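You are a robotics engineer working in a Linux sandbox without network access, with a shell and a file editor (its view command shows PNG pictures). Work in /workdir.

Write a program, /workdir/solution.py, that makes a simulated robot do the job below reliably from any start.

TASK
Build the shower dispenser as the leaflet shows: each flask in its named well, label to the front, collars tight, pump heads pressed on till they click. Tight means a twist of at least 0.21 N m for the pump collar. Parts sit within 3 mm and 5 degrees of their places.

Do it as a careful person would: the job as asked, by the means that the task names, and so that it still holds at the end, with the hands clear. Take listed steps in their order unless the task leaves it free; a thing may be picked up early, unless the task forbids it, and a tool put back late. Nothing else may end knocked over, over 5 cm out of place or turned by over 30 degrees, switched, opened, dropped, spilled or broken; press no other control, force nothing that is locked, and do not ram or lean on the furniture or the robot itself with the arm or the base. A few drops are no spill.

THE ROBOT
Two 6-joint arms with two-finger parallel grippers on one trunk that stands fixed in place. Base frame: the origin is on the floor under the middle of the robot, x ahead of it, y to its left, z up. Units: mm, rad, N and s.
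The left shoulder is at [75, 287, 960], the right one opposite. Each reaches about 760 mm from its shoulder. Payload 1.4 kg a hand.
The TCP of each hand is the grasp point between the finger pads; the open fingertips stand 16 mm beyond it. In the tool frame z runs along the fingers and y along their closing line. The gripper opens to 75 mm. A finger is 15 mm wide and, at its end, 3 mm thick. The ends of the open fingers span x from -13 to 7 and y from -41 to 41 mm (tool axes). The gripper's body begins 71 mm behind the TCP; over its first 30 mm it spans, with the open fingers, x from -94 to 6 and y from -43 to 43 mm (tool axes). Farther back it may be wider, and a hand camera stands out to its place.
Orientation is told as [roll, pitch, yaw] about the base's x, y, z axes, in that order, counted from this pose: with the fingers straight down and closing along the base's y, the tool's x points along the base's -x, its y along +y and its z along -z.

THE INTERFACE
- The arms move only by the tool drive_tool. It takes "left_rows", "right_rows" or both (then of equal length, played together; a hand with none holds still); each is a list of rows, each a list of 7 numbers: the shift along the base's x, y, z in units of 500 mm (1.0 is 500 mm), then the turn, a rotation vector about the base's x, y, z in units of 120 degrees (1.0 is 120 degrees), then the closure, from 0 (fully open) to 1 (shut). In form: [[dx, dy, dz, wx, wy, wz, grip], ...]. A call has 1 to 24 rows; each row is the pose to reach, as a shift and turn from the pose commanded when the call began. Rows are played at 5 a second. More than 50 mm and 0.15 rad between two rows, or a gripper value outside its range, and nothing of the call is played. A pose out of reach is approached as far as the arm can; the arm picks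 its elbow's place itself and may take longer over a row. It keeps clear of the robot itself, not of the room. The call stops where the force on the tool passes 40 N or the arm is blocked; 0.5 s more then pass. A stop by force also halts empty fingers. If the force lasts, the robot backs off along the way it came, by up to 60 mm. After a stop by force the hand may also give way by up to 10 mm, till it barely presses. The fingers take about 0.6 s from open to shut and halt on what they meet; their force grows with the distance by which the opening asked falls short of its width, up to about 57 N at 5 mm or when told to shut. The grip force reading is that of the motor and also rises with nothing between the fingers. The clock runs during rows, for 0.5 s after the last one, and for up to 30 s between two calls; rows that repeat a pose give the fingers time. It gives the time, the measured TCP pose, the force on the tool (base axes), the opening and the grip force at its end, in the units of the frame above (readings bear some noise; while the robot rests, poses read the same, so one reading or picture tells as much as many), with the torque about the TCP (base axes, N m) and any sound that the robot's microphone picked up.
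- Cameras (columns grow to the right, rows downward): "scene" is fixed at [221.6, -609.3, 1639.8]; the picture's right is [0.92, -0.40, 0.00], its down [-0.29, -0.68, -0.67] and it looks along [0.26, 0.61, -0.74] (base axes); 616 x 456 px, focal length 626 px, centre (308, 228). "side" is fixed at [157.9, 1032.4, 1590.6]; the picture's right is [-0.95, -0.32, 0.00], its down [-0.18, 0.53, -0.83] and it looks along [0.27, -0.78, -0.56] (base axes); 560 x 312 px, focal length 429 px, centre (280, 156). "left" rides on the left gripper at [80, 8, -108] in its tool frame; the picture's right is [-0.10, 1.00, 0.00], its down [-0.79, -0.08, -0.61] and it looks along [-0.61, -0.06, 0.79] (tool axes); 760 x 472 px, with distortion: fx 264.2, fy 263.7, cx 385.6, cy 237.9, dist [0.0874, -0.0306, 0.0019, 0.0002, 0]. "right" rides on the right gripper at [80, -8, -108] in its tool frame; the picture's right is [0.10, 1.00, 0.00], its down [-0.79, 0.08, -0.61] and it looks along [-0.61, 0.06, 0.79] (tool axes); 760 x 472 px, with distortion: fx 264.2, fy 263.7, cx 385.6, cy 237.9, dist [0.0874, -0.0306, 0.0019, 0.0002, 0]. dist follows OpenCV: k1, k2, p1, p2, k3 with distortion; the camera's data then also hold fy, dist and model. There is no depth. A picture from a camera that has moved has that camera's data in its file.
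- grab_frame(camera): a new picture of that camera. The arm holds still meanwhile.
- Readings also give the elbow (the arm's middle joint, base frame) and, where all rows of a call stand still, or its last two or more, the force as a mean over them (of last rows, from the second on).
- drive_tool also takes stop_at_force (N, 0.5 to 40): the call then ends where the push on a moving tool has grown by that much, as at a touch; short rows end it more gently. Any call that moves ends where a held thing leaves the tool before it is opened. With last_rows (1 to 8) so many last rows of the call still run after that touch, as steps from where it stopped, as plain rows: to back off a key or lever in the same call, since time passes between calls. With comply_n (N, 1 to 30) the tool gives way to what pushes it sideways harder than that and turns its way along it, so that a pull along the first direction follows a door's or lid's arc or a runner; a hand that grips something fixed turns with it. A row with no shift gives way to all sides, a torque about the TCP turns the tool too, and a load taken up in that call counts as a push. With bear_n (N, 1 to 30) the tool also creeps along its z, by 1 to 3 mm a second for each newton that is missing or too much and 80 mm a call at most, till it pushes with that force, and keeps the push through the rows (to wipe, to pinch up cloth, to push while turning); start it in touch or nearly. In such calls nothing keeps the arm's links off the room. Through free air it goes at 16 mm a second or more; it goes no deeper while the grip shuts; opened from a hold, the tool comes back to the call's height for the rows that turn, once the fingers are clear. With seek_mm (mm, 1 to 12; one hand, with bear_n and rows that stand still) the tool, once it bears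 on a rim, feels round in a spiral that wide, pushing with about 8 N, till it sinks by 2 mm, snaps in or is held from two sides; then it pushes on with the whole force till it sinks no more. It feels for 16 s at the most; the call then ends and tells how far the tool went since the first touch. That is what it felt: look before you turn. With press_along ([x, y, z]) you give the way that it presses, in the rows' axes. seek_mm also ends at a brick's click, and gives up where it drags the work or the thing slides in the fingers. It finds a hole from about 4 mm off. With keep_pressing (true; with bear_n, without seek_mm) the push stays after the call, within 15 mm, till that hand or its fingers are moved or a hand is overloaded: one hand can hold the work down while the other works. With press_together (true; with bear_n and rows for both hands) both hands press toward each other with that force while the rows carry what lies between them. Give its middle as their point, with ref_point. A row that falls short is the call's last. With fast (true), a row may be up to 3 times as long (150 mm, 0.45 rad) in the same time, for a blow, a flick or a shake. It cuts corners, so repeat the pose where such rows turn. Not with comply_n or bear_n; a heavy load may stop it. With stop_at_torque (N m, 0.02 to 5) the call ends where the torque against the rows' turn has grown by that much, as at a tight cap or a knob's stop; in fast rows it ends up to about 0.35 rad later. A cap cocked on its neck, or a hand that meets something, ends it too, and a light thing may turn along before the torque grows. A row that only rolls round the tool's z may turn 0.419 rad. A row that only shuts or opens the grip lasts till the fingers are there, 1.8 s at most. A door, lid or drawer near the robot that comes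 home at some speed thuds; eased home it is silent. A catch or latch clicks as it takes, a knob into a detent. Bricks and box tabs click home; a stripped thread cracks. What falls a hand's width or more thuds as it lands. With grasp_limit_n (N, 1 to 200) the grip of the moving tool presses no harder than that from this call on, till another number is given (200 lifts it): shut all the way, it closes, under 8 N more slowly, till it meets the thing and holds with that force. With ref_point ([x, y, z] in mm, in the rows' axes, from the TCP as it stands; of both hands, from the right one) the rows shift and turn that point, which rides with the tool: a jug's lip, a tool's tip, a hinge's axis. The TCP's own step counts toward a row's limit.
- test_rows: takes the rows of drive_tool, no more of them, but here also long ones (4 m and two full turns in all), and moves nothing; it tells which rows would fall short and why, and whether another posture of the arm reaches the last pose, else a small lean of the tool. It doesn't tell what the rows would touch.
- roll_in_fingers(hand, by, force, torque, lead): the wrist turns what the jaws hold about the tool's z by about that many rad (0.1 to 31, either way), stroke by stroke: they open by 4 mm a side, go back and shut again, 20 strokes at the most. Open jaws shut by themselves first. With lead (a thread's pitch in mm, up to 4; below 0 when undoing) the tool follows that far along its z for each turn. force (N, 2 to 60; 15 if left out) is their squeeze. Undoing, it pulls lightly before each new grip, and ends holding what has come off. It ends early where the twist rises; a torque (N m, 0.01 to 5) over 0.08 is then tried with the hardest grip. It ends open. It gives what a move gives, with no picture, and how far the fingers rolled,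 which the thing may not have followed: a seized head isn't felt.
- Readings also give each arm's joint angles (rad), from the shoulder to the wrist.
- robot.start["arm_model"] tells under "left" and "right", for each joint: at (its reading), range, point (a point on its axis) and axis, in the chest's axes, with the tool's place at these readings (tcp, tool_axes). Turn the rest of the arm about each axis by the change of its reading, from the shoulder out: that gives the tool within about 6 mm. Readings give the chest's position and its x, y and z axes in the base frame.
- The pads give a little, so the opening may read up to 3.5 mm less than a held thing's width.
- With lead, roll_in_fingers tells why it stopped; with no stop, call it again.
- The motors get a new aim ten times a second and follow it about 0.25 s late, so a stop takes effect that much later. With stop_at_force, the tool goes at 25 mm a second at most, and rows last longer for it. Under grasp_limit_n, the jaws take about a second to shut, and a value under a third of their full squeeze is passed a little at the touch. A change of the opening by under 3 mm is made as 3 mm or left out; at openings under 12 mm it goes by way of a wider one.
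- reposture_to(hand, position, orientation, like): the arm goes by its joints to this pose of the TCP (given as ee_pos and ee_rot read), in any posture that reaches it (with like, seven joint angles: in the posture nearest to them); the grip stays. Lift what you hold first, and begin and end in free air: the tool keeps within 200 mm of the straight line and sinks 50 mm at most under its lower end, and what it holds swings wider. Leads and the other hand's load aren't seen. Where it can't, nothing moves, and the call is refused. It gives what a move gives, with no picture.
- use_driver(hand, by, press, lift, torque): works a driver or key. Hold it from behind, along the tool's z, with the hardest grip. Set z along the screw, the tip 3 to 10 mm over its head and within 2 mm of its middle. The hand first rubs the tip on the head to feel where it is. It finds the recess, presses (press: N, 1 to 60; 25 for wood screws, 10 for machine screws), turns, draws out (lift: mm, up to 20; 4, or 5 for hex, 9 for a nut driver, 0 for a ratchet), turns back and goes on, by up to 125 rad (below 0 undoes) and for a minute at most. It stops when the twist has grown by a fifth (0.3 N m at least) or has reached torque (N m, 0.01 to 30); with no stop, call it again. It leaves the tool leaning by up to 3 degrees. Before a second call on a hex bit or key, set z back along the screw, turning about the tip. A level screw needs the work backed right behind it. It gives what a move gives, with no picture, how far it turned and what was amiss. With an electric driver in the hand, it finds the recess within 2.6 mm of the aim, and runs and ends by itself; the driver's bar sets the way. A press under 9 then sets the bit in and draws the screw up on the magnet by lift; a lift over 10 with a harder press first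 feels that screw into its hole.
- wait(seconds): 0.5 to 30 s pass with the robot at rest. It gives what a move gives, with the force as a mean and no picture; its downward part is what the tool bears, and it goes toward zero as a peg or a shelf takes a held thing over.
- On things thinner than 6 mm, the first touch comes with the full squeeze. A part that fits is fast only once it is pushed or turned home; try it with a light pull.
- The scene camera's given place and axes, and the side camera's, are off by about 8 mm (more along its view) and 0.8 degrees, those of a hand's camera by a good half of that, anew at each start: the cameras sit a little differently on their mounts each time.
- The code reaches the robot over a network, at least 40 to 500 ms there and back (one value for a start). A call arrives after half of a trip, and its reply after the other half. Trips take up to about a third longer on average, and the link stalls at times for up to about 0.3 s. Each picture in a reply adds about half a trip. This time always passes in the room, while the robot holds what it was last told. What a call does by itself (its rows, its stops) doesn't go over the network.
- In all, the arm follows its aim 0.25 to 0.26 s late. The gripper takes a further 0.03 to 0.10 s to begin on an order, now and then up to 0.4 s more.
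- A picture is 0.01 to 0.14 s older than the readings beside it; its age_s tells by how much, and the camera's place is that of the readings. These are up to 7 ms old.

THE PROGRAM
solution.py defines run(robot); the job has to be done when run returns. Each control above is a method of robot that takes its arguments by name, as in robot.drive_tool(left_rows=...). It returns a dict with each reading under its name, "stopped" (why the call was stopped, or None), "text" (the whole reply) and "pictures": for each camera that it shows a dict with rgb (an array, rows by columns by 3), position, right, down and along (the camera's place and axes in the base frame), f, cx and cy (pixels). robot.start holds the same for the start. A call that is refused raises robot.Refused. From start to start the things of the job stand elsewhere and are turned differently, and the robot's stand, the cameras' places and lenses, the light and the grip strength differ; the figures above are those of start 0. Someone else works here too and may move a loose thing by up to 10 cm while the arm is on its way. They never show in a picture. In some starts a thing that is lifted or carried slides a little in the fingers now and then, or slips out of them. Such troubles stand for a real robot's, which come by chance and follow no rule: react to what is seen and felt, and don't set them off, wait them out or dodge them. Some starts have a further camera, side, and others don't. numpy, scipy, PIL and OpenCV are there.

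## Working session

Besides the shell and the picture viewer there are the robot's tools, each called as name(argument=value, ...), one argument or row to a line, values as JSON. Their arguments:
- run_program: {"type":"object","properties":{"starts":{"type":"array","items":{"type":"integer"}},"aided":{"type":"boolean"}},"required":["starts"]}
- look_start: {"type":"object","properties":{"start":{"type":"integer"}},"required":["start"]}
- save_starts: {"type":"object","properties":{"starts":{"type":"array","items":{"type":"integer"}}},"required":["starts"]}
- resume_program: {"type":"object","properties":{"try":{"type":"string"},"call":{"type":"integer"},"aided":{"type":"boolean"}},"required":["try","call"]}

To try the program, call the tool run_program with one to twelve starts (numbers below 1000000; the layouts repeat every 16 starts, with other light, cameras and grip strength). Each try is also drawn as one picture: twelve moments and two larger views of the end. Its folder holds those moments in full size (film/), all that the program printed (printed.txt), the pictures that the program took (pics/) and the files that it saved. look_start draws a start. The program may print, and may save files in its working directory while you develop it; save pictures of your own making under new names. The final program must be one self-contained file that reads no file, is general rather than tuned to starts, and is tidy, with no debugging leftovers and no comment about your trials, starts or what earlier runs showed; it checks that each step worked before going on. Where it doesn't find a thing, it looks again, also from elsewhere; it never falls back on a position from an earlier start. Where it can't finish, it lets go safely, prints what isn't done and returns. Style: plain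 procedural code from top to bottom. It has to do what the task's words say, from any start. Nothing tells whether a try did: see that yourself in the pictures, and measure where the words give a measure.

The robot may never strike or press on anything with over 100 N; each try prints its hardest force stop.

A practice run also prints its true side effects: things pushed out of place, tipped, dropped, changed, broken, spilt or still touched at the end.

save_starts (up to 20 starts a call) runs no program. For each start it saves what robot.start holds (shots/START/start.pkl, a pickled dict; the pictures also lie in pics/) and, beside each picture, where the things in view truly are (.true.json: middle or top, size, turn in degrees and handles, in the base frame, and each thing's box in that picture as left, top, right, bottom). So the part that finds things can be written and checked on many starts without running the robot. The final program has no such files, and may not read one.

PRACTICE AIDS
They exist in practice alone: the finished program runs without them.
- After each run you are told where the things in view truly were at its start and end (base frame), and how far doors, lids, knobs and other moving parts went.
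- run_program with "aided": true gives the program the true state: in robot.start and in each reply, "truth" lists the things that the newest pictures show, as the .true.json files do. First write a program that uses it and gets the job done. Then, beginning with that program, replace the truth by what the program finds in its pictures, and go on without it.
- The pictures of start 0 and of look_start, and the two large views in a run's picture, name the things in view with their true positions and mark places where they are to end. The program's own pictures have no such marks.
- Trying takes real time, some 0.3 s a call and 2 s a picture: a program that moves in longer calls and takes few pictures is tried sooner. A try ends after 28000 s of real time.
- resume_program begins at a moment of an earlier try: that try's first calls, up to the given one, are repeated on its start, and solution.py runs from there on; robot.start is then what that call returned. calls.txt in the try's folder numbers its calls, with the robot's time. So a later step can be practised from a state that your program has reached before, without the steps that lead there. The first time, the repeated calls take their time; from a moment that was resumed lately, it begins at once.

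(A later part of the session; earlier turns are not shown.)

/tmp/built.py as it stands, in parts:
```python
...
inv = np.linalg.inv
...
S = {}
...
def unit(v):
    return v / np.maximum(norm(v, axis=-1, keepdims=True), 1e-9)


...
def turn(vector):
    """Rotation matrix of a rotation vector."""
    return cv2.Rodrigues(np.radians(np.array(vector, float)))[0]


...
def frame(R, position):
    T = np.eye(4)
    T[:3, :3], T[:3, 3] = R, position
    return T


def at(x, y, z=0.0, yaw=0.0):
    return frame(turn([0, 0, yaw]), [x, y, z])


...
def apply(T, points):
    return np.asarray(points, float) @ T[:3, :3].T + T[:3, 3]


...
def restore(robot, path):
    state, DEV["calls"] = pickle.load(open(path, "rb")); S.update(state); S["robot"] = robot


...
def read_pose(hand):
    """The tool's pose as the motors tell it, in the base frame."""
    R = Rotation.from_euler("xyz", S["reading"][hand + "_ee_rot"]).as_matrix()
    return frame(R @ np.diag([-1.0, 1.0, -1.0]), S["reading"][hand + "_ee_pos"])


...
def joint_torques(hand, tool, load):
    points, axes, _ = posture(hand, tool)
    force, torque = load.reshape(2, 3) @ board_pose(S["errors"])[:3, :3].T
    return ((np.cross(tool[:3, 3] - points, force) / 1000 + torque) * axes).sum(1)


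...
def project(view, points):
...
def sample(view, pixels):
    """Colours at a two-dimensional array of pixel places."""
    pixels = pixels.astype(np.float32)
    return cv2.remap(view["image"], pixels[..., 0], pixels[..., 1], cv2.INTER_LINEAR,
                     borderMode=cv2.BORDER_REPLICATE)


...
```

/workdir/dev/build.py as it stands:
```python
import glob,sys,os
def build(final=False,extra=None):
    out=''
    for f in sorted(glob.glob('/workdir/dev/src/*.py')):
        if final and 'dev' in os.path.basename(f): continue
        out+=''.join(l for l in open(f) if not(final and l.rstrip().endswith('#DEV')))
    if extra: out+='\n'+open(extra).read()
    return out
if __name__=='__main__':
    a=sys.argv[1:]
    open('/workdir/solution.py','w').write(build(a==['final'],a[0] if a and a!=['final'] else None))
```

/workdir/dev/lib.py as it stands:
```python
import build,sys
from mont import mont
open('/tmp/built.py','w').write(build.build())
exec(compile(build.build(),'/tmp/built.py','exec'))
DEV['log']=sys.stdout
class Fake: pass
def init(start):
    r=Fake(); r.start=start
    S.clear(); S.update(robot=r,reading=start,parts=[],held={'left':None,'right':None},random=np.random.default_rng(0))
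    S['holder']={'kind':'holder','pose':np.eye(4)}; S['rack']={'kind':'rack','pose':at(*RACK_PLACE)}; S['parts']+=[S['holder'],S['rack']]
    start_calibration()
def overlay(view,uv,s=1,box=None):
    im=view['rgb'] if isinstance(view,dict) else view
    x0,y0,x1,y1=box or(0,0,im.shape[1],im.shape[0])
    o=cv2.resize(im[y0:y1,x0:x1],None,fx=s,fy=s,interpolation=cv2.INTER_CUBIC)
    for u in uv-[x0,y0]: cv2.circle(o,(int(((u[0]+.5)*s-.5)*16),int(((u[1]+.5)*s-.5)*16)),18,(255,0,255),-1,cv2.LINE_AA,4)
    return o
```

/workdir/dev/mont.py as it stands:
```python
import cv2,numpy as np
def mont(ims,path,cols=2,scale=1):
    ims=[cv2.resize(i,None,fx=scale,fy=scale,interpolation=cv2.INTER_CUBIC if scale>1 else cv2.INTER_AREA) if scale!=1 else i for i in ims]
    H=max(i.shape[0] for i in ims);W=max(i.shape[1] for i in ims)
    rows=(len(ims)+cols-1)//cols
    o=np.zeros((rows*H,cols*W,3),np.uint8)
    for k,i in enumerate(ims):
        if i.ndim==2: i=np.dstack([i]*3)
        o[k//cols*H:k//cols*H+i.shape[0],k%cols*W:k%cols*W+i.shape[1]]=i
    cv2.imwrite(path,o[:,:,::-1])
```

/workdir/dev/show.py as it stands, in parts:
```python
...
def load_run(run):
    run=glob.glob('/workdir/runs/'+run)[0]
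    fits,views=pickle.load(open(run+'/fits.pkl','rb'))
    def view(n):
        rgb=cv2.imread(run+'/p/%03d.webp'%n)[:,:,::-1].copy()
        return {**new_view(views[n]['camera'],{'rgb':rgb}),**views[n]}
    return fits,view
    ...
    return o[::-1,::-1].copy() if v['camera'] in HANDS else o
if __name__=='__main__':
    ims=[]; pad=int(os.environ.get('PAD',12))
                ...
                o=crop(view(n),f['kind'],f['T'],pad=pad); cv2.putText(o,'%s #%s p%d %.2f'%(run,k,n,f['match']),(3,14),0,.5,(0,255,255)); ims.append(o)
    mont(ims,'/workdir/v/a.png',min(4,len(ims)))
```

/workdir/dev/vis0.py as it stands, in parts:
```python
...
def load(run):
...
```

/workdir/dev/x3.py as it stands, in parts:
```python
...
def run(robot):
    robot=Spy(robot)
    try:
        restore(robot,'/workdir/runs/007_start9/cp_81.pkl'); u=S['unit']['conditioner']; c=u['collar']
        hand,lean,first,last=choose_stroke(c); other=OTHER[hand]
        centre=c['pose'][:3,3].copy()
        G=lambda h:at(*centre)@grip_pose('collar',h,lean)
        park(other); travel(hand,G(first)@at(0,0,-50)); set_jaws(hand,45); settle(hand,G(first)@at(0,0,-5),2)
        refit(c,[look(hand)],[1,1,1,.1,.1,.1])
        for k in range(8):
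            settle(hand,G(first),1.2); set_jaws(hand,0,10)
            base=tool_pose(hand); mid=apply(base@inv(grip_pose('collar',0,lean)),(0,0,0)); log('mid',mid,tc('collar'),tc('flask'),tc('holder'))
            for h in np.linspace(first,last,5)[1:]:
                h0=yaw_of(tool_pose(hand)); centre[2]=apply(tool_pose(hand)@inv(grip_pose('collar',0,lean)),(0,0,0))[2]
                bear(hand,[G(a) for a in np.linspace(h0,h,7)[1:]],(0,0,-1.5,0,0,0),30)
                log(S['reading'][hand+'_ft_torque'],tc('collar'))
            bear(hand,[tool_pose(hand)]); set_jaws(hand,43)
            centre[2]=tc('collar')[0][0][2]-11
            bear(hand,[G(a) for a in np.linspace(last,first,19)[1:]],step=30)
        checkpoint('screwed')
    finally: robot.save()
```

```bash
cd /workdir/dev; grep -v ' cal ' ../runs/010_start9/log.txt | ./lg
```

```text
[224] r 4 at [-47.2 -3.7 177.6] az 29.8 ln 39.8 lag [-0.5 -0.4 0.4 -0.1] F [-2.6,-2.3,-0.1] Tz 0 w 39.6 0 
[225] r 1 at [-44.4 -2.9 179.2] az 30.1 ln 40 lag [-0.1 -0.7 2. 0.1] F [-0.8,0,0.3] Tz -0.01 w 39.6 0 
[227] r 1 at [-42.1 -0.2 171.6] az 30.1 ln 39.9 lag [-0.8 0 0.5 0.2] F [-2.3,-1.1,-0.1] Tz -0.05 w 39.6 0 
[228] r 1 at [-41.2 -0.8 172.2] az 29.8 ln 40.1 lag [-0.7 0 -0.2 -0.1] F [-1.0,-0.8,-0.4] Tz 0.01 w 39.6 0 
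[229] r 1 at [-40.7 -0.5 173.3] az 29.8 ln 39.9 lag [-0.2 0.3 0.9 0] F [-1.9,-0.7,0.2] Tz -0.01 w 26.6 51 
[230] r 6 at [-42.9 -0.6 172.3] az 29.9 ln 39.4 lag [9.8 7.1 10.3 -0.2] F [0.5,0.8,1.8] Tz 0.02 w 26.6 51 
[230] 6 [-1.32 -0.52 -4.06] [([-52.0,-1.0,160],0,3)] [([-41.0,-1.0,95.0],13.0,0)] [([-40,-1.0,67.0],0,0)] {'left_mean force': [0.69,-0.17,0.02],'right_mean force': [0.26,0.05,2.25]}
[231] r 4 at [-43.3 -0.2 171.4] az 30.1 ln 39.3 lag [13.7 9.4 14.1 -0.1] F [1.5,0.2,7.0] Tz -0.02 w 26.6 51 
[231] 6 [-0.98 0.05 -7.] [([-52.0,-1.0,160],0,3)] [([-41.0,-1.0,95.0],13.0,0)] [([-40,-1.0,67.0],0,0)] {'left_mean force': [0.84,-0.23,-0.08],'right_mean force': [1.24,0.86,5.98]}
[232] r 4 at [-42.8 -1.2 171.] az 30 ln 39.5 lag [14.8 10.5 16. -0.1] F [-0.2,-0.3,6.4] Tz 0.01 w 26.6 51 
[232] 10 [0.07 0.21 -9.1] [([-52.0,-1.0,160],0,2)] [([-41.0,-1.0,95.0],13.0,0)] [([-40,-1.0,67.0],0,0)] {'left_mean force': [0.42,-0.2,0.3],'right_mean force': [-0.59,-0.8,5.87]}
[233] r 5 at [-42.8 -1.6 170.4] az 29.9 ln 39.0 lag [20.2 14.2 20.6 -0.2] F [0.3,1.3,8.8] Tz 0.04 w 26.6 51 
[233] 10 [-0.07 0 -11.62] [([-52.0,-1.0,160],0,3)] [([-41.0,-1.0,95.0],13.0,0)] [([-40,-1.0,67.0],0,0)] {'left_mean force': [0.76,-0.14,0.16],'right_mean force': [0.45,0.61,8.11]}
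[234] r 5 at [-44.1 -1.7 169.] az 30.1 ln 39.1 lag [25.2 16. 24.7 -0.2] F [0.1,1.4,11.6] Tz 0.01 w 26.6 51 
[234] 14 [0.12 0.91 -15.26] [([-52.0,-1.0,160],0,2)] [([-41.0,-1.0,95.0],13.0,0)] [([-40,-1.0,67.0],0,0)] {'left_mean force': [0.58,-0.52,0.3],'right_mean force': [0.97,0.39,12.41]}
[235] r 4 at [-45.2 -0.6 168.4] az 30.3 ln 39.0 lag [26.9 16.1 26. -0.3] F [-0.9,-1.4,11.7] Tz 0.01 w 26.6 51 
[235] 14 [0.17 1.89 -16.94] [([-52.0,-1.0,160],0,2)] [([-41.0,-1.0,95.0],13.0,0)] [([-40,-1.0,67.0],0,0)] {'left_mean force': [0.51,-0.25,-0.18],'right_mean force': [-0.16,-0.74,12.57]}
[236] r 6 at [-45.9 -1.5 167.5] az 30.3 ln 38.8 lag [37.6 25.1 34.1 -0.2] F [1.9,1.3,15.6] Tz 0 w 26.6 51 
[236] 18 [-0.44 0.9 -21.35] [([-52.0,-1.0,160],0,2)] [([-41.0,-1.0,95.0],13.0,0)] [([-41.0,-1.0,67.0],0,0)] {'left_mean force': [0.71,-0.28,0.08],'right_mean force': [2.1,1.56,15.9]}
[237] r 4 at [-45.7 -1.2 167.] az 30.3 ln 38.7 lag [36.4 24.2 34. -0.2] F [-1.2,-0.6,15.9] Tz 0 w 26.6 51 
[237] 18 [0.87 1.84 -23.03] [([-52.0,-1.0,160],0,2)] [([-41.0,-1.0,95.0],13.0,0)] [([-41.0,-1.0,67.0],0,0)] {'left_mean force': [0.67,-0.45,-0.05],'right_mean force': [-0.56,-0.74,16.33]}
[238] r 5 at [-47.8 -2.9 164.3] az 30.4 ln 38.2 lag [44.8 29.5 37.9 -0.3] F [2.3,1.6,18.5] Tz 0.04 w 26.6 51 
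[238] 21 [0.04 1.4 -26.6] [([-53.0,-1.0,160],0,2)] [([-41.0,-1.0,95.0],13.0,0)] [([-41.0,-1.0,67.0],0,0)] {'left_mean force': [0.76,-0.39,0.21],'right_mean force': [2.0,1.49,18.54]}
[239] r 4 at [-47.8 -2.6 163.9] az 30.4 ln 38.5 lag [42.4 27.8 37.8 -0.3] F [0.6,0.5,19.4] Tz -0.03 w 26.6 51 
[239] 21 [1.63 2.55 -28.35] [([-53.0,-1.0,160],0,2)] [([-41.0,-1.0,95.0],13.0,0)] [([-41.0,-1.0,67.0],0,0)] {'left_mean force': [0.5,-0.43,-0.37],'right_mean force': [1.0,0.42,19.76]}
[240] r 4 at [-48.3 -2.3 163.5] az 30.4 ln 38.0 lag [47.1 31.5 41.4 -0.2] F [0.4,-0.8,21.5] Tz -0.01 w 26.6 51 
[240] 24 [2.04 2.91 -31.57] [([-53.0,-1.0,160],0,2)] [([-41.0,-1.0,95.0],13.0,0)] [([-41.0,-1.0,67.0],0,0)] {'left_mean force': [0.6,-0.44,-0.06],'right_mean force': [-0.07,-0.34,20.96]}
[241] r 4 at [-48.7 -2.7 163.] az 30.4 ln 38.2 lag [49.6 35.5 43.4 -0.1] F [1.3,1.8,21.9] Tz 0.02 w 26.6 51 
[241] 24 [2.33 2.36 -33.32] [([-53.0,-1.0,160],0,2)] [([-41.0,-1.0,95.0],13.0,0)] [([-41.0,-1.0,67.0],0,0)] {'left_mean force': [0.62,-0.51,0.27],'right_mean force': [1.89,1.2,22.42]}
[242] r 4 at [-49.2 -2.7 159.5] az 30.4 ln 37.8 lag [53.1 36.1 43.2 -0.3] F [2.4,0.4,21.7] Tz 0 w 26.6 51 
[242] 27 [3.21 3.64 -36.89] [([-53.0,-1.0,160],0,1)] [([-41.0,-1.0,95.0],13.0,0)] [([-41.0,-1.0,67.0],0,0)] {'left_mean force': [0.77,-0.23,-0.03],'right_mean force': [2.09,1.26,22.62]}
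[243] r 4 at [-48.8 -4. 157.5] az 30.3 ln 37.5 lag [55.4 38.5 44.5 -0.3] F [1.1,0.4,23.2] Tz -0.02 w 26.6 50 
[243] 27 [4.89 3.95 -40.6] [([-53.0,-1.0,160],-1.0,1)] [([-42.0,-1.0,95.0],13.0,0)] [([-41.0,-1.0,67.0],0,0)] {'left_mean force': [0.93,-0.03,0.14],'right_mean force': [1.39,1.03,22.87]}
[244] r 5 at [-49.2 -4.5 156.4] az 30.2 ln 37.6 lag [62.4 43.8 48.6 -0.4] F [2.1,1.6,25.2] Tz 0.03 w 26.6 51 
[244] 30 [5.65 4.25 -45.36] [([-53.0,-1.0,160],-1.0,1)] [([-42.0,-1.0,95.0],13.0,0)] [([-41.0,-1.0,67.0],0,0)] {'left_mean force': [0.83,0.15,0.09],'right_mean force': [1.68,1.59,26.01]}
[245] r 4 at [-49.4 -4.4 155.6] az 30.3 ln 37.6 lag [63.9 44.5 50.2 -0.3] F [0.7,-0.4,30.2] Tz 0 w 26.6 51 
[245] 30 [7.1 5.4 -48.72] [([-53.0,-1.0,160],-1.0,1)] [([-41.0,-1.0,95.0],13.0,0)] [([-41.0,-1.0,67.0],0,0)] {'left_mean force': [0.39,-0.42,-0.16],'right_mean force': [0.73,0.56,29.76]}
[246] r 4 at [-48.5 -5. 155.7] az 30.2 ln 37.4 lag [62.9 44.4 50 -0.3] F [-0.9,0.4,27.6] Tz -0.01 w 26.6 51 
[246] 30 [7.59 5.13 -48.58] [([-53.0,-1.0,160],-1.0,1)] [([-41.0,-1.0,95.0],13.0,0)] [([-41.0,-1.0,67.0],0,0)] {'left_mean force': [0.85,-0.13,-0.02],'right_mean force': [-0.94,0.36,27.85]}
[247] r 4 at [-49.5 -4.4 155.3] az 30.3 ln 37.4 lag [67.6 46.9 51.6 -0.3] F [0.4,1.3,29.9] Tz -0.01 w 26.6 51 
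[247] 30 [6.96 5.4 -50.26] [([-53.0,-1.0,159.0],-1.0,1)] [([-41.0,-1.0,95.0],13.0,0)] [([-41.0,-1.0,67.0],0,0)] {'left_mean force': [0.75,-0.15,0.02],'right_mean force': [0.64,0.85,30.63]}
[248] r 17 at [-42.2 -0.9 173.2] az 29.8 ln 39.7 lag [-1.5 -0.4 -0.2 0] F [-0.8,-1.1,0.6] Tz -0.02 w 26.6 51 
[248] [([-52.0,-1.0,160],-1.0,1)] [([-41.0,-1.0,95.0],13.0,0)] [([-41.0,-1.0,67.0],0,0)]
[249] r 1 at [-42. -1.2 172.8] az 29.7 ln 39.9 lag [-1.3 -0.7 -0.6 -0.1] F [1.1,0.9,-0.2] Tz -0.02 w 39.6 0 
[249] [([-53.0,-1.0,160],-1.0,1)] [([-41.0,-1.0,95.0],13.0,0)] [([-41.0,-1.0,67.0],0,0)]
[252] r 1 at [-40.1 -0.1 174.1] az 29.7 ln 40.3 lag [-0.2 0.9 1.3 -0.1] F [1.9,1.6,2.5] Tz 0 w 26.6 30 
[253] r 3 at [-40.7 0 175.] az 29.7 ln 40.1 lag [0 0.5 -1.3 -0.1] F [0.1,-0.6,-1.7] Tz 0.01 w 26.6 30 
[253] 3 [([-52.0,-1.0,160],-1.0,1)] [([-41.0,-1.0,95.0],13.0,0)] [([-41.0,-1.0,67.0],0,0)]
[254] r 3 at [-41.2 -0.2 178.3] az 29.6 ln 40 lag [-0.5 0.3 -1. -0.2] F [-0.4,0.8,-1.4] Tz 0.03 w 26.6 30 
[254] 6 [([-53.0,-2.0,164.0],-1.0,1)] [([-42.0,-2.0,99.0],13.0,0)] [([-41.0,-1.0,71.0],0,0)]
[255] r 3 at [-40.7 -1.2 181.8] az 29.6 ln 39.9 lag [0 -0.7 -1.6 -0.2] F [0.1,-0.3,-1.6] Tz 0.03 w 26.6 30 
[255] 10 [([-53.0,-2.0,167.0],-1.0,1)] [([-41.0,-1.0,102.0],13.0,0)] [([-41.0,-1.0,74.0],0,0)]
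[256] r 4 at [-40.5 -1.3 173.9] az 29.6 ln 40.1 lag [0.2 -0.8 0.6 -0.3] F [0.7,0.7,2.1] Tz -0.01 w 26.6 30 
[257] r 1 at [-40 -1.2 173.4] az 29.8 ln 40.1 lag [0.7 -0.7 0.1 0] F [0.1,1.1,1.1] Tz 0.02 w 40 0 
[258] r 7 at [-67.7 -16.2 211.1] az 30.2 ln 40.3 lag [0.9 0.1 -0.6 0.4] F [1.7,-0.2,-0.5] Tz 0.02 w 40 0 
[258] [([-53.0,-1.0,160],-1.0,1)] [([-41.0,-1.0,95.0],13.0,0)] [([-41.0,-1.0,67.0],0,0)]
```

```bash
cd /workdir/dev
cat > t13.py <<'E'
from show import *
def face_patch(v,T,k,step=.5):
    F=T@at(0,0,0,90*k)
    ys=np.arange(24,-24.1,-step); zs=np.arange(100,0,-step)
    P=np.stack(np.broadcast_arrays(-24.6,ys[None],zs[:,None]),-1)
    cos=unit(v['pose'][:3,3]-apply(F,(-24.6,0,65)))@-F[:3,0]
    return sample(v,project(v,apply(F,P))),cos
if __name__=='__main__':
  rows=[]
  for run in ['005_start2','007_start6','007_start7','007_start9']:
    fits,view=load_run(run); rec=pickle.load(open('/workdir/runs/%s/rec.pkl'%run,'rb'))
    tr=rec[0][2]['truth']; b=[t for t in tr if 'board' in t['name']][0]; B=at(*b['centre'][:2],752,b['yaw']+90)
    V=pickle.load(open('/workdir/runs/%s/fits.pkl'%run,'rb'))[1]
    print(run,[(n,v['camera']) for n,v in V.items()][:8])
    ims=[]
    for n in sorted(V)[:4]:
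        v=view(n)
        if v['camera']=='right': continue
        for t in tr:
            if 'flask' in t['name']:
                T=inv(B)@at(*t['centre'][:2],752,t['yaw']+90)
                p,c=face_patch(v,T,0)
                if c>.1: o=p.astype(np.uint8).copy(); cv2.putText(o,'%s %.2f'%(v['camera'][:2],c),(2,190),0,.45,(255,0,255)); ims.append(o)
    rows.append(np.hstack(ims+[np.zeros_like(ims[0])]*(12-len(ims))))
  cv2.imwrite('/workdir/v/a.png',np.vstack(rows)[:,:,::-1])
E
python3 t13.py
```

```text
Traceback (most recent call last):
  File "/workdir/dev/t13.py", line 11, in <module>
    fits,view=load_run(run); rec=pickle.load(open('/workdir/runs/%s/rec.pkl'%run,'rb'))
              ~~~~~~~~^^^^^
  File "/workdir/dev/show.py", line 5, in load_run
    fits,views=pickle.load(open(run+'/fits.pkl','rb'))
    ^^^^^^^^^^
ValueError: too many values to unpack (expected 2)
```

View /workdir/v/a.png

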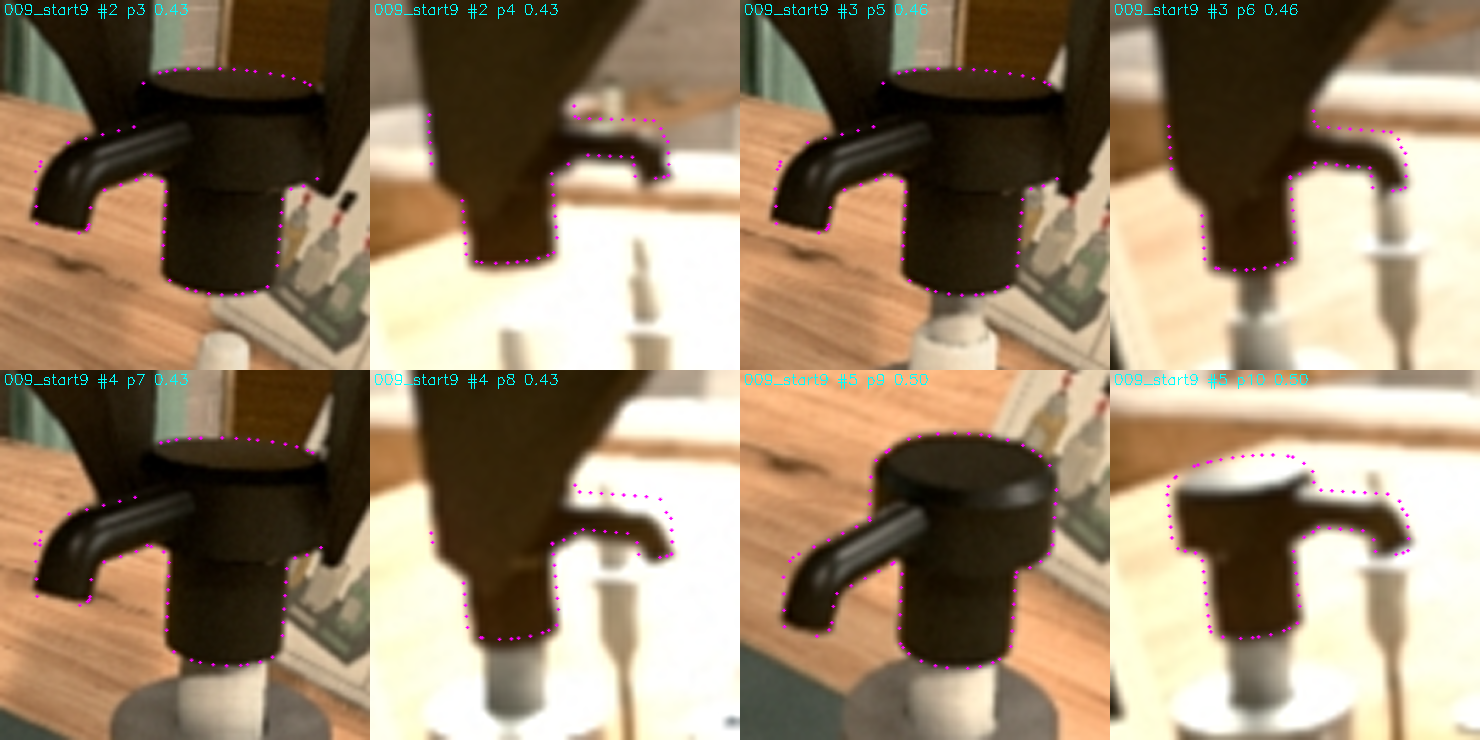

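```bash
cd /workdir/dev; sed -i "s/\['005_start2',/[/; s/sorted(V)\[:4\]/sorted(V)[:6]/" t13.py; python3 t13.py
```

```text
007_start6 [(5, 'right'), (6, 'scene'), (7, 'side'), (8, 'left'), (9, 'left'), (10, 'left'), (11, 'right'), (12, 'left')]
007_start7 [(5, 'right'), (6, 'scene'), (7, 'side'), (8, 'left'), (9, 'left'), (10, 'left'), (11, 'right'), (12, 'left')]
007_start9 [(5, 'right'), (6, 'scene'), (7, 'side'), (8, 'left'), (9, 'left'), (10, 'left'), (11, 'right'), (12, 'left')]
```

View /workdir/v/a.png

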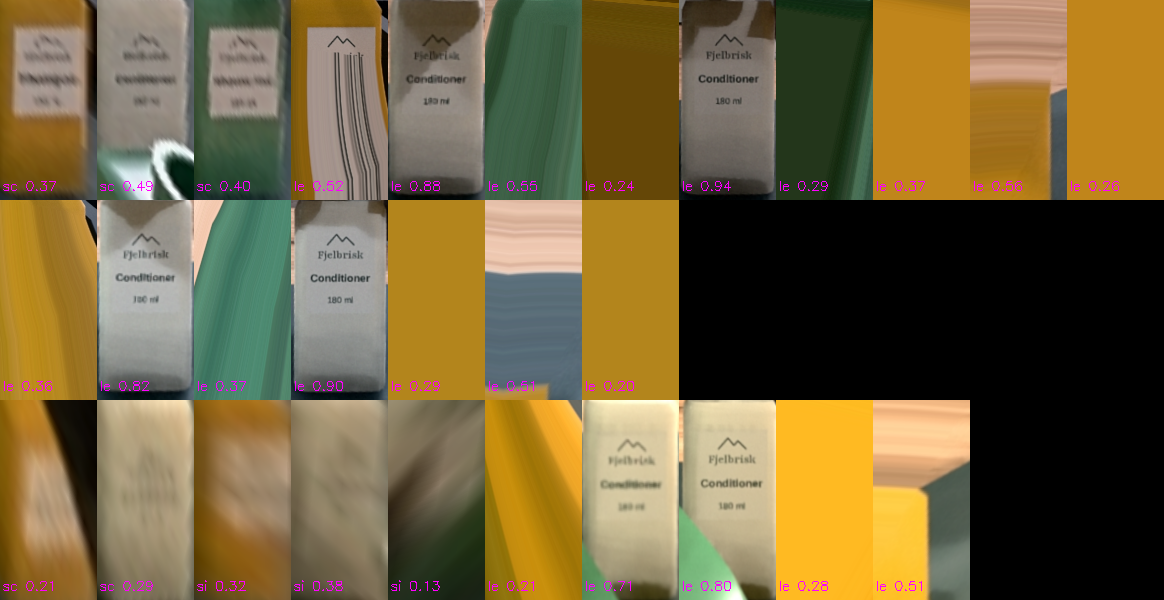

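```bash
cd /workdir/dev; cat > t14.py <<'E'
from lib import *
r=Fake(); restore(r,'/workdir/runs/009_start9/cp_223.pkl')
rec=pickle.load(open('/workdir/runs/010_start9/rec.pkl','rb'))
h='right'; aim=S['aim'][h]
for i,(n,kw,r) in enumerate(rec):
    if n!='drive_tool': continue
    row=np.array(kw['right_rows'][-1]); aim=frame(turn(row[3:6]*120)@aim[:3,:3],aim[:3,3]+row[:3]*500); S['reading']=r
    if i+223==229: R0=read_pose(h); q0=np.array(r['right_joint angles'])
    if i+223 in(231,234,237,239,241,243,245,247):
        F=-np.array(r['right_mean force'])
        tq=joint_torques(h,R0,np.r_[F,0,0,0]); dq=np.degrees(np.array(r['right_joint angles'])-q0)
        print(i+223,F,'tq',tq,'dq',dq,'sag*tq',tq*S['errors'][S['slots']['sag',h]])
E
python3 t14.py; grep -h "fit#.* stem" ../runs/007_start*/log.txt | ./lg | cut -c1-150 | awk 'NR%1==0' | head -30
```

```text
231 [-1.24 -0.86 -5.98] tq [ 0.04  3.26  2.59  1.05  0.05 -0.  ] dq [ 0.11  0.23  0.   -0.29  0.69 -0.29  0.  ] sag*tq [ 0.    0.17  0.68  0.38  0.02 -0.  ]
234 [ -0.97  -0.39 -12.41] tq [0.15 6.69 4.87 1.73 0.14 0.01] dq [ 0.    0.    0.    0.52  0.29 -0.4   0.  ] sag*tq [0.   0.35 1.28 0.62 0.05 0.  ]
237 [  0.56   0.74 -16.33] tq [0.14 8.73 5.88 1.81 0.18 0.02] dq [ 0.11  0.11  0.    0.57  0.63 -0.63  0.  ] sag*tq [0.   0.46 1.55 0.65 0.06 0.  ]
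239 [ -1.    -0.42 -19.76] tq [ 0.15 10.64  7.62  2.64  0.2   0.01] dq [ 0.   -0.17  0.    1.72 -0.11 -0.92  0.  ] sag*tq [0.   0.55 2.01 0.95 0.07 0.  ]
241 [ -1.89  -1.2  -22.42] tq [ 0.11 12.1   8.89  3.21  0.21  0.  ] dq [ 0.11 -0.06  0.    1.6   0.23 -0.69  0.06] sag*tq [0.   0.63 2.35 1.15 0.07 0.  ]
243 [ -1.39  -1.03 -22.87] tq [ 0.01 12.33  8.94  3.16  0.18 -0.  ] dq [ 0.    0.4   0.    1.72  0.23 -0.8   0.17] sag*tq [ 0.    0.64  2.36  1.13  0.06 -0.  ]
245 [ -0.73  -0.56 -29.76] tq [-0.   16.   11.32  3.83  0.24  0.  ] dq [ 0.    0.34  0.    2.29 -0.29 -0.8   0.06] sag*tq [-0.    0.83  2.98  1.38  0.08  0.  ]
247 [ -0.64  -0.85 -30.63] tq [-0.16 16.47 11.67  3.96  0.2  -0.01] dq [ 0.    0.4   0.    2.12  0.   -0.92  0.06] sag*tq [-0.    0.86  3.08  1.42  0.07 -0.  ]
[6] fit#1 stem [5,6,7] dx [-0.1 -0.2 0 0 0 0] -> [-78.3 -190.2 2. 0 0 0] 0.44
[6] fit#2 stem [5,6,7] dx [0.1 0.1 0 0 0 0] -> [-9.8 -189.9 2. 0 0 0] 0.51
[6] fit#3 stem [5,6,7] dx [0.7 0.3 0 0 0 0] -> [59.1 -189.7 2. 0 0 0] 0.67
[32] fit#9 stem [16] dx [-0.2 -0.1 0 0 0 0] -> [-10 -190 2. 0 0 0] 0.52
[35] fit#10 stem [17] dx [0.1 0 0 0 0 0] -> [-9.9 -190 2. 0 0 0] 0.48
[43] fit#12 stem [18,19] dx [1.5 0.1 -0.1 0.3 -0.6 0] -> [-40.4 2.3 143.2 -0.7 -0.2 15.3] 0.45
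[46] fit#14 stem [20,21] dx [-0.4 0.1 0 0.1 0.3 0] -> [-39.7 0.1 139.5 0 0.1 14.9] 0.48
[54] fit#15 stem [22,23] dx [-1.3 -0.7 0.3 -0.2 0.5 0] -> [-41.6 -1.6 31.5 0.6 0.6 14.7] 0.46
[59] fit#16 stem [24,25] dx [0 -0.1 -0.9 0.4 -0.2 0] -> [-40.9 -0.1 31.5 0.3 0.1 14.9] 0.44
[71] fit#19 stem [28,29] dx [0.2 -0.1 -0.1 0.1 0 0] -> [-40.7 -0.1 31.4 0.3 -0.1 14.9] 0.43
[6] fit#1 stem [5,6,7] dx [0.1 -0.3 0 0 0 0] -> [-78.1 -190.3 2. 0 0 0] 0.52
[6] fit#2 stem [5,6,7] dx [-0.1 0 0 0 0 0] -> [-10 -190 2. 0 0 0] 0.5
[6] fit#3 stem [5,6,7] dx [0 -0.1 0 0 0 0] -> [58.4 -190.1 2. 0 0 0] 0.58
[32] fit#9 stem [16] dx [-0.3 -0.1 0 0 0 0] -> [-10.3 -190.1 2. 0 0 0] 0.5
[34] fit#10 stem [17] dx [-0.4 -0.2 0 0 0 0] -> [-10.7 -190.3 2. 0 0 0] 0.45
[42] fit#12 stem [18,19] dx [3.6 0.1 0 0.2 -0.9 0] -> [-39.7 0.4 138.8 -1. -0.2 15.3] 0.48
[50] fit#13 stem [20,21] dx [0.8 0 0.7 0.1 -0.6 0] -> [-40.8 0 30.7 -0.4 -0.2 15.1] 0.46
[55] fit#14 stem [22,23] dx [-0.1 0.1 0.5 -0.2 -0.2 0] -> [-40.7 0.4 31. -0.6 -0.2 15.1] 0.4
[67] fit#17 stem [26,27] dx [0 -0.4 0.1 0.1 -0.2 0] -> [-40.6 0.1 31.1 -0.7 -0.3 15.1] 0.47
[6] fit#1 stem [5,6,7] dx [-0.6 -0.5 0 0 0 0] -> [-78.8 -190.5 2. 0 0 0] 0.49
[6] fit#2 stem [5,6,7] dx [-0.6 -0.4 0 0 0 0] -> [-10.5 -190.5 2. 0 0 0] 0.49
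[6] fit#3 stem [5,6,7] dx [-0.6 -0.1 0 0 0 0] -> [57.8 -190.1 2.1 0 0 0] 0.46
[34] fit#9 stem [16] dx [-0.5 -0.2 0 0 0 0] -> [-11. -190.7 2. 0 0 0] 0.37
[36] fit#10 stem [17] dx [0.1 0.5 0 0 0 0] -> [-10.8 -190.2 2. 0 0 0] 0.37
[44] fit#12 stem [18,19] dx [3.8 0.4 0.7 0.1 -1.2 0] -> [-39.8 1.4 139.4 -1.5 -0.3 15.4] 0.4
[52] fit#13 stem [20,21] dx [-3.6 -1.7 0.2 -0.8 1.8 0] -> [-41.3 -3.1 31.4 0.8 0.8 14.9] 0.43
[57] fit#14 stem [22,23] dx [-0.1 0.1 -0.3 -0.1 -0.4 -0.1] -> [-40.9 -2.6 31.8 0.3 0.6 14.7] 0.41
[68] fit#17 stem [26,27] dx [0.2 -0.2 0 0.4 0.1 0] -> [-40.6 -2.8 31.7 0.5 0.3 14.7] 0.34
```

```bash
cd /workdir/dev; ls ../runs/010_start9/film ../runs/010_start9/p; python3 - <<'E'
import cv2,glob
f=sorted(glob.glob('/workdir/runs/010_start9/film/*'))[-1]
im=cv2.imread('/workdir/runs/010_start9/film.png'); print(im.shape, cv2.imread(f).shape)
h=im.shape[0]
cv2.imwrite('/workdir/v/a.png',im[int(h*.55):])
E
```

```text
../runs/010_start9/film:
00_282s.png
01_298s.png
02_315s.png
03_315s.png
04_332s.png
05_351s.png
06_370s.png
07_390s.png
08_412s.png
09_412s.png
10_437s.png
11_451s.png

../runs/010_start9/p:
000.webp
001.webp
002.webp
003.webp
(1000, 1280, 3) (400, 640, 3)
```

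View /workdir/v/a.png

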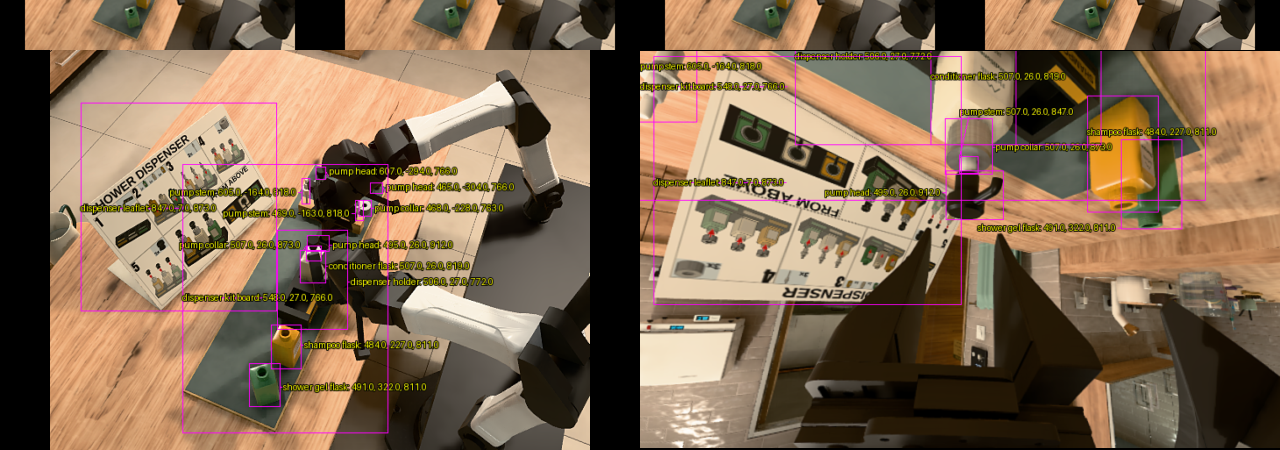

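```bash
cd /workdir/dev; cat > t15.py <<'E'
from show import *
ims=[]
for run in ['007_start6','007_start7','007_start9']:
    fits,view=load_run(run); v=view(5)
    uv=project(v,np.array([[-130,-220,0],[-130,-370,0],[120,-220,30],[120,-370,30.]]))
    x0,y0=np.maximum(uv.min(0).astype(int),0); x1,y1=uv.max(0).astype(int)
    o=overlay(v,project(v,np.array([[x,-320,z] for x in(-63,5,73) for z in(0,10)],float)),420/(x1-x0),(x0,y0,x1,y1))[::-1,::-1]
    ims.append(o.copy())
mont(ims,'/workdir/v/a.png',3)
E
python3 t15.py
```

```text
(no output)
```

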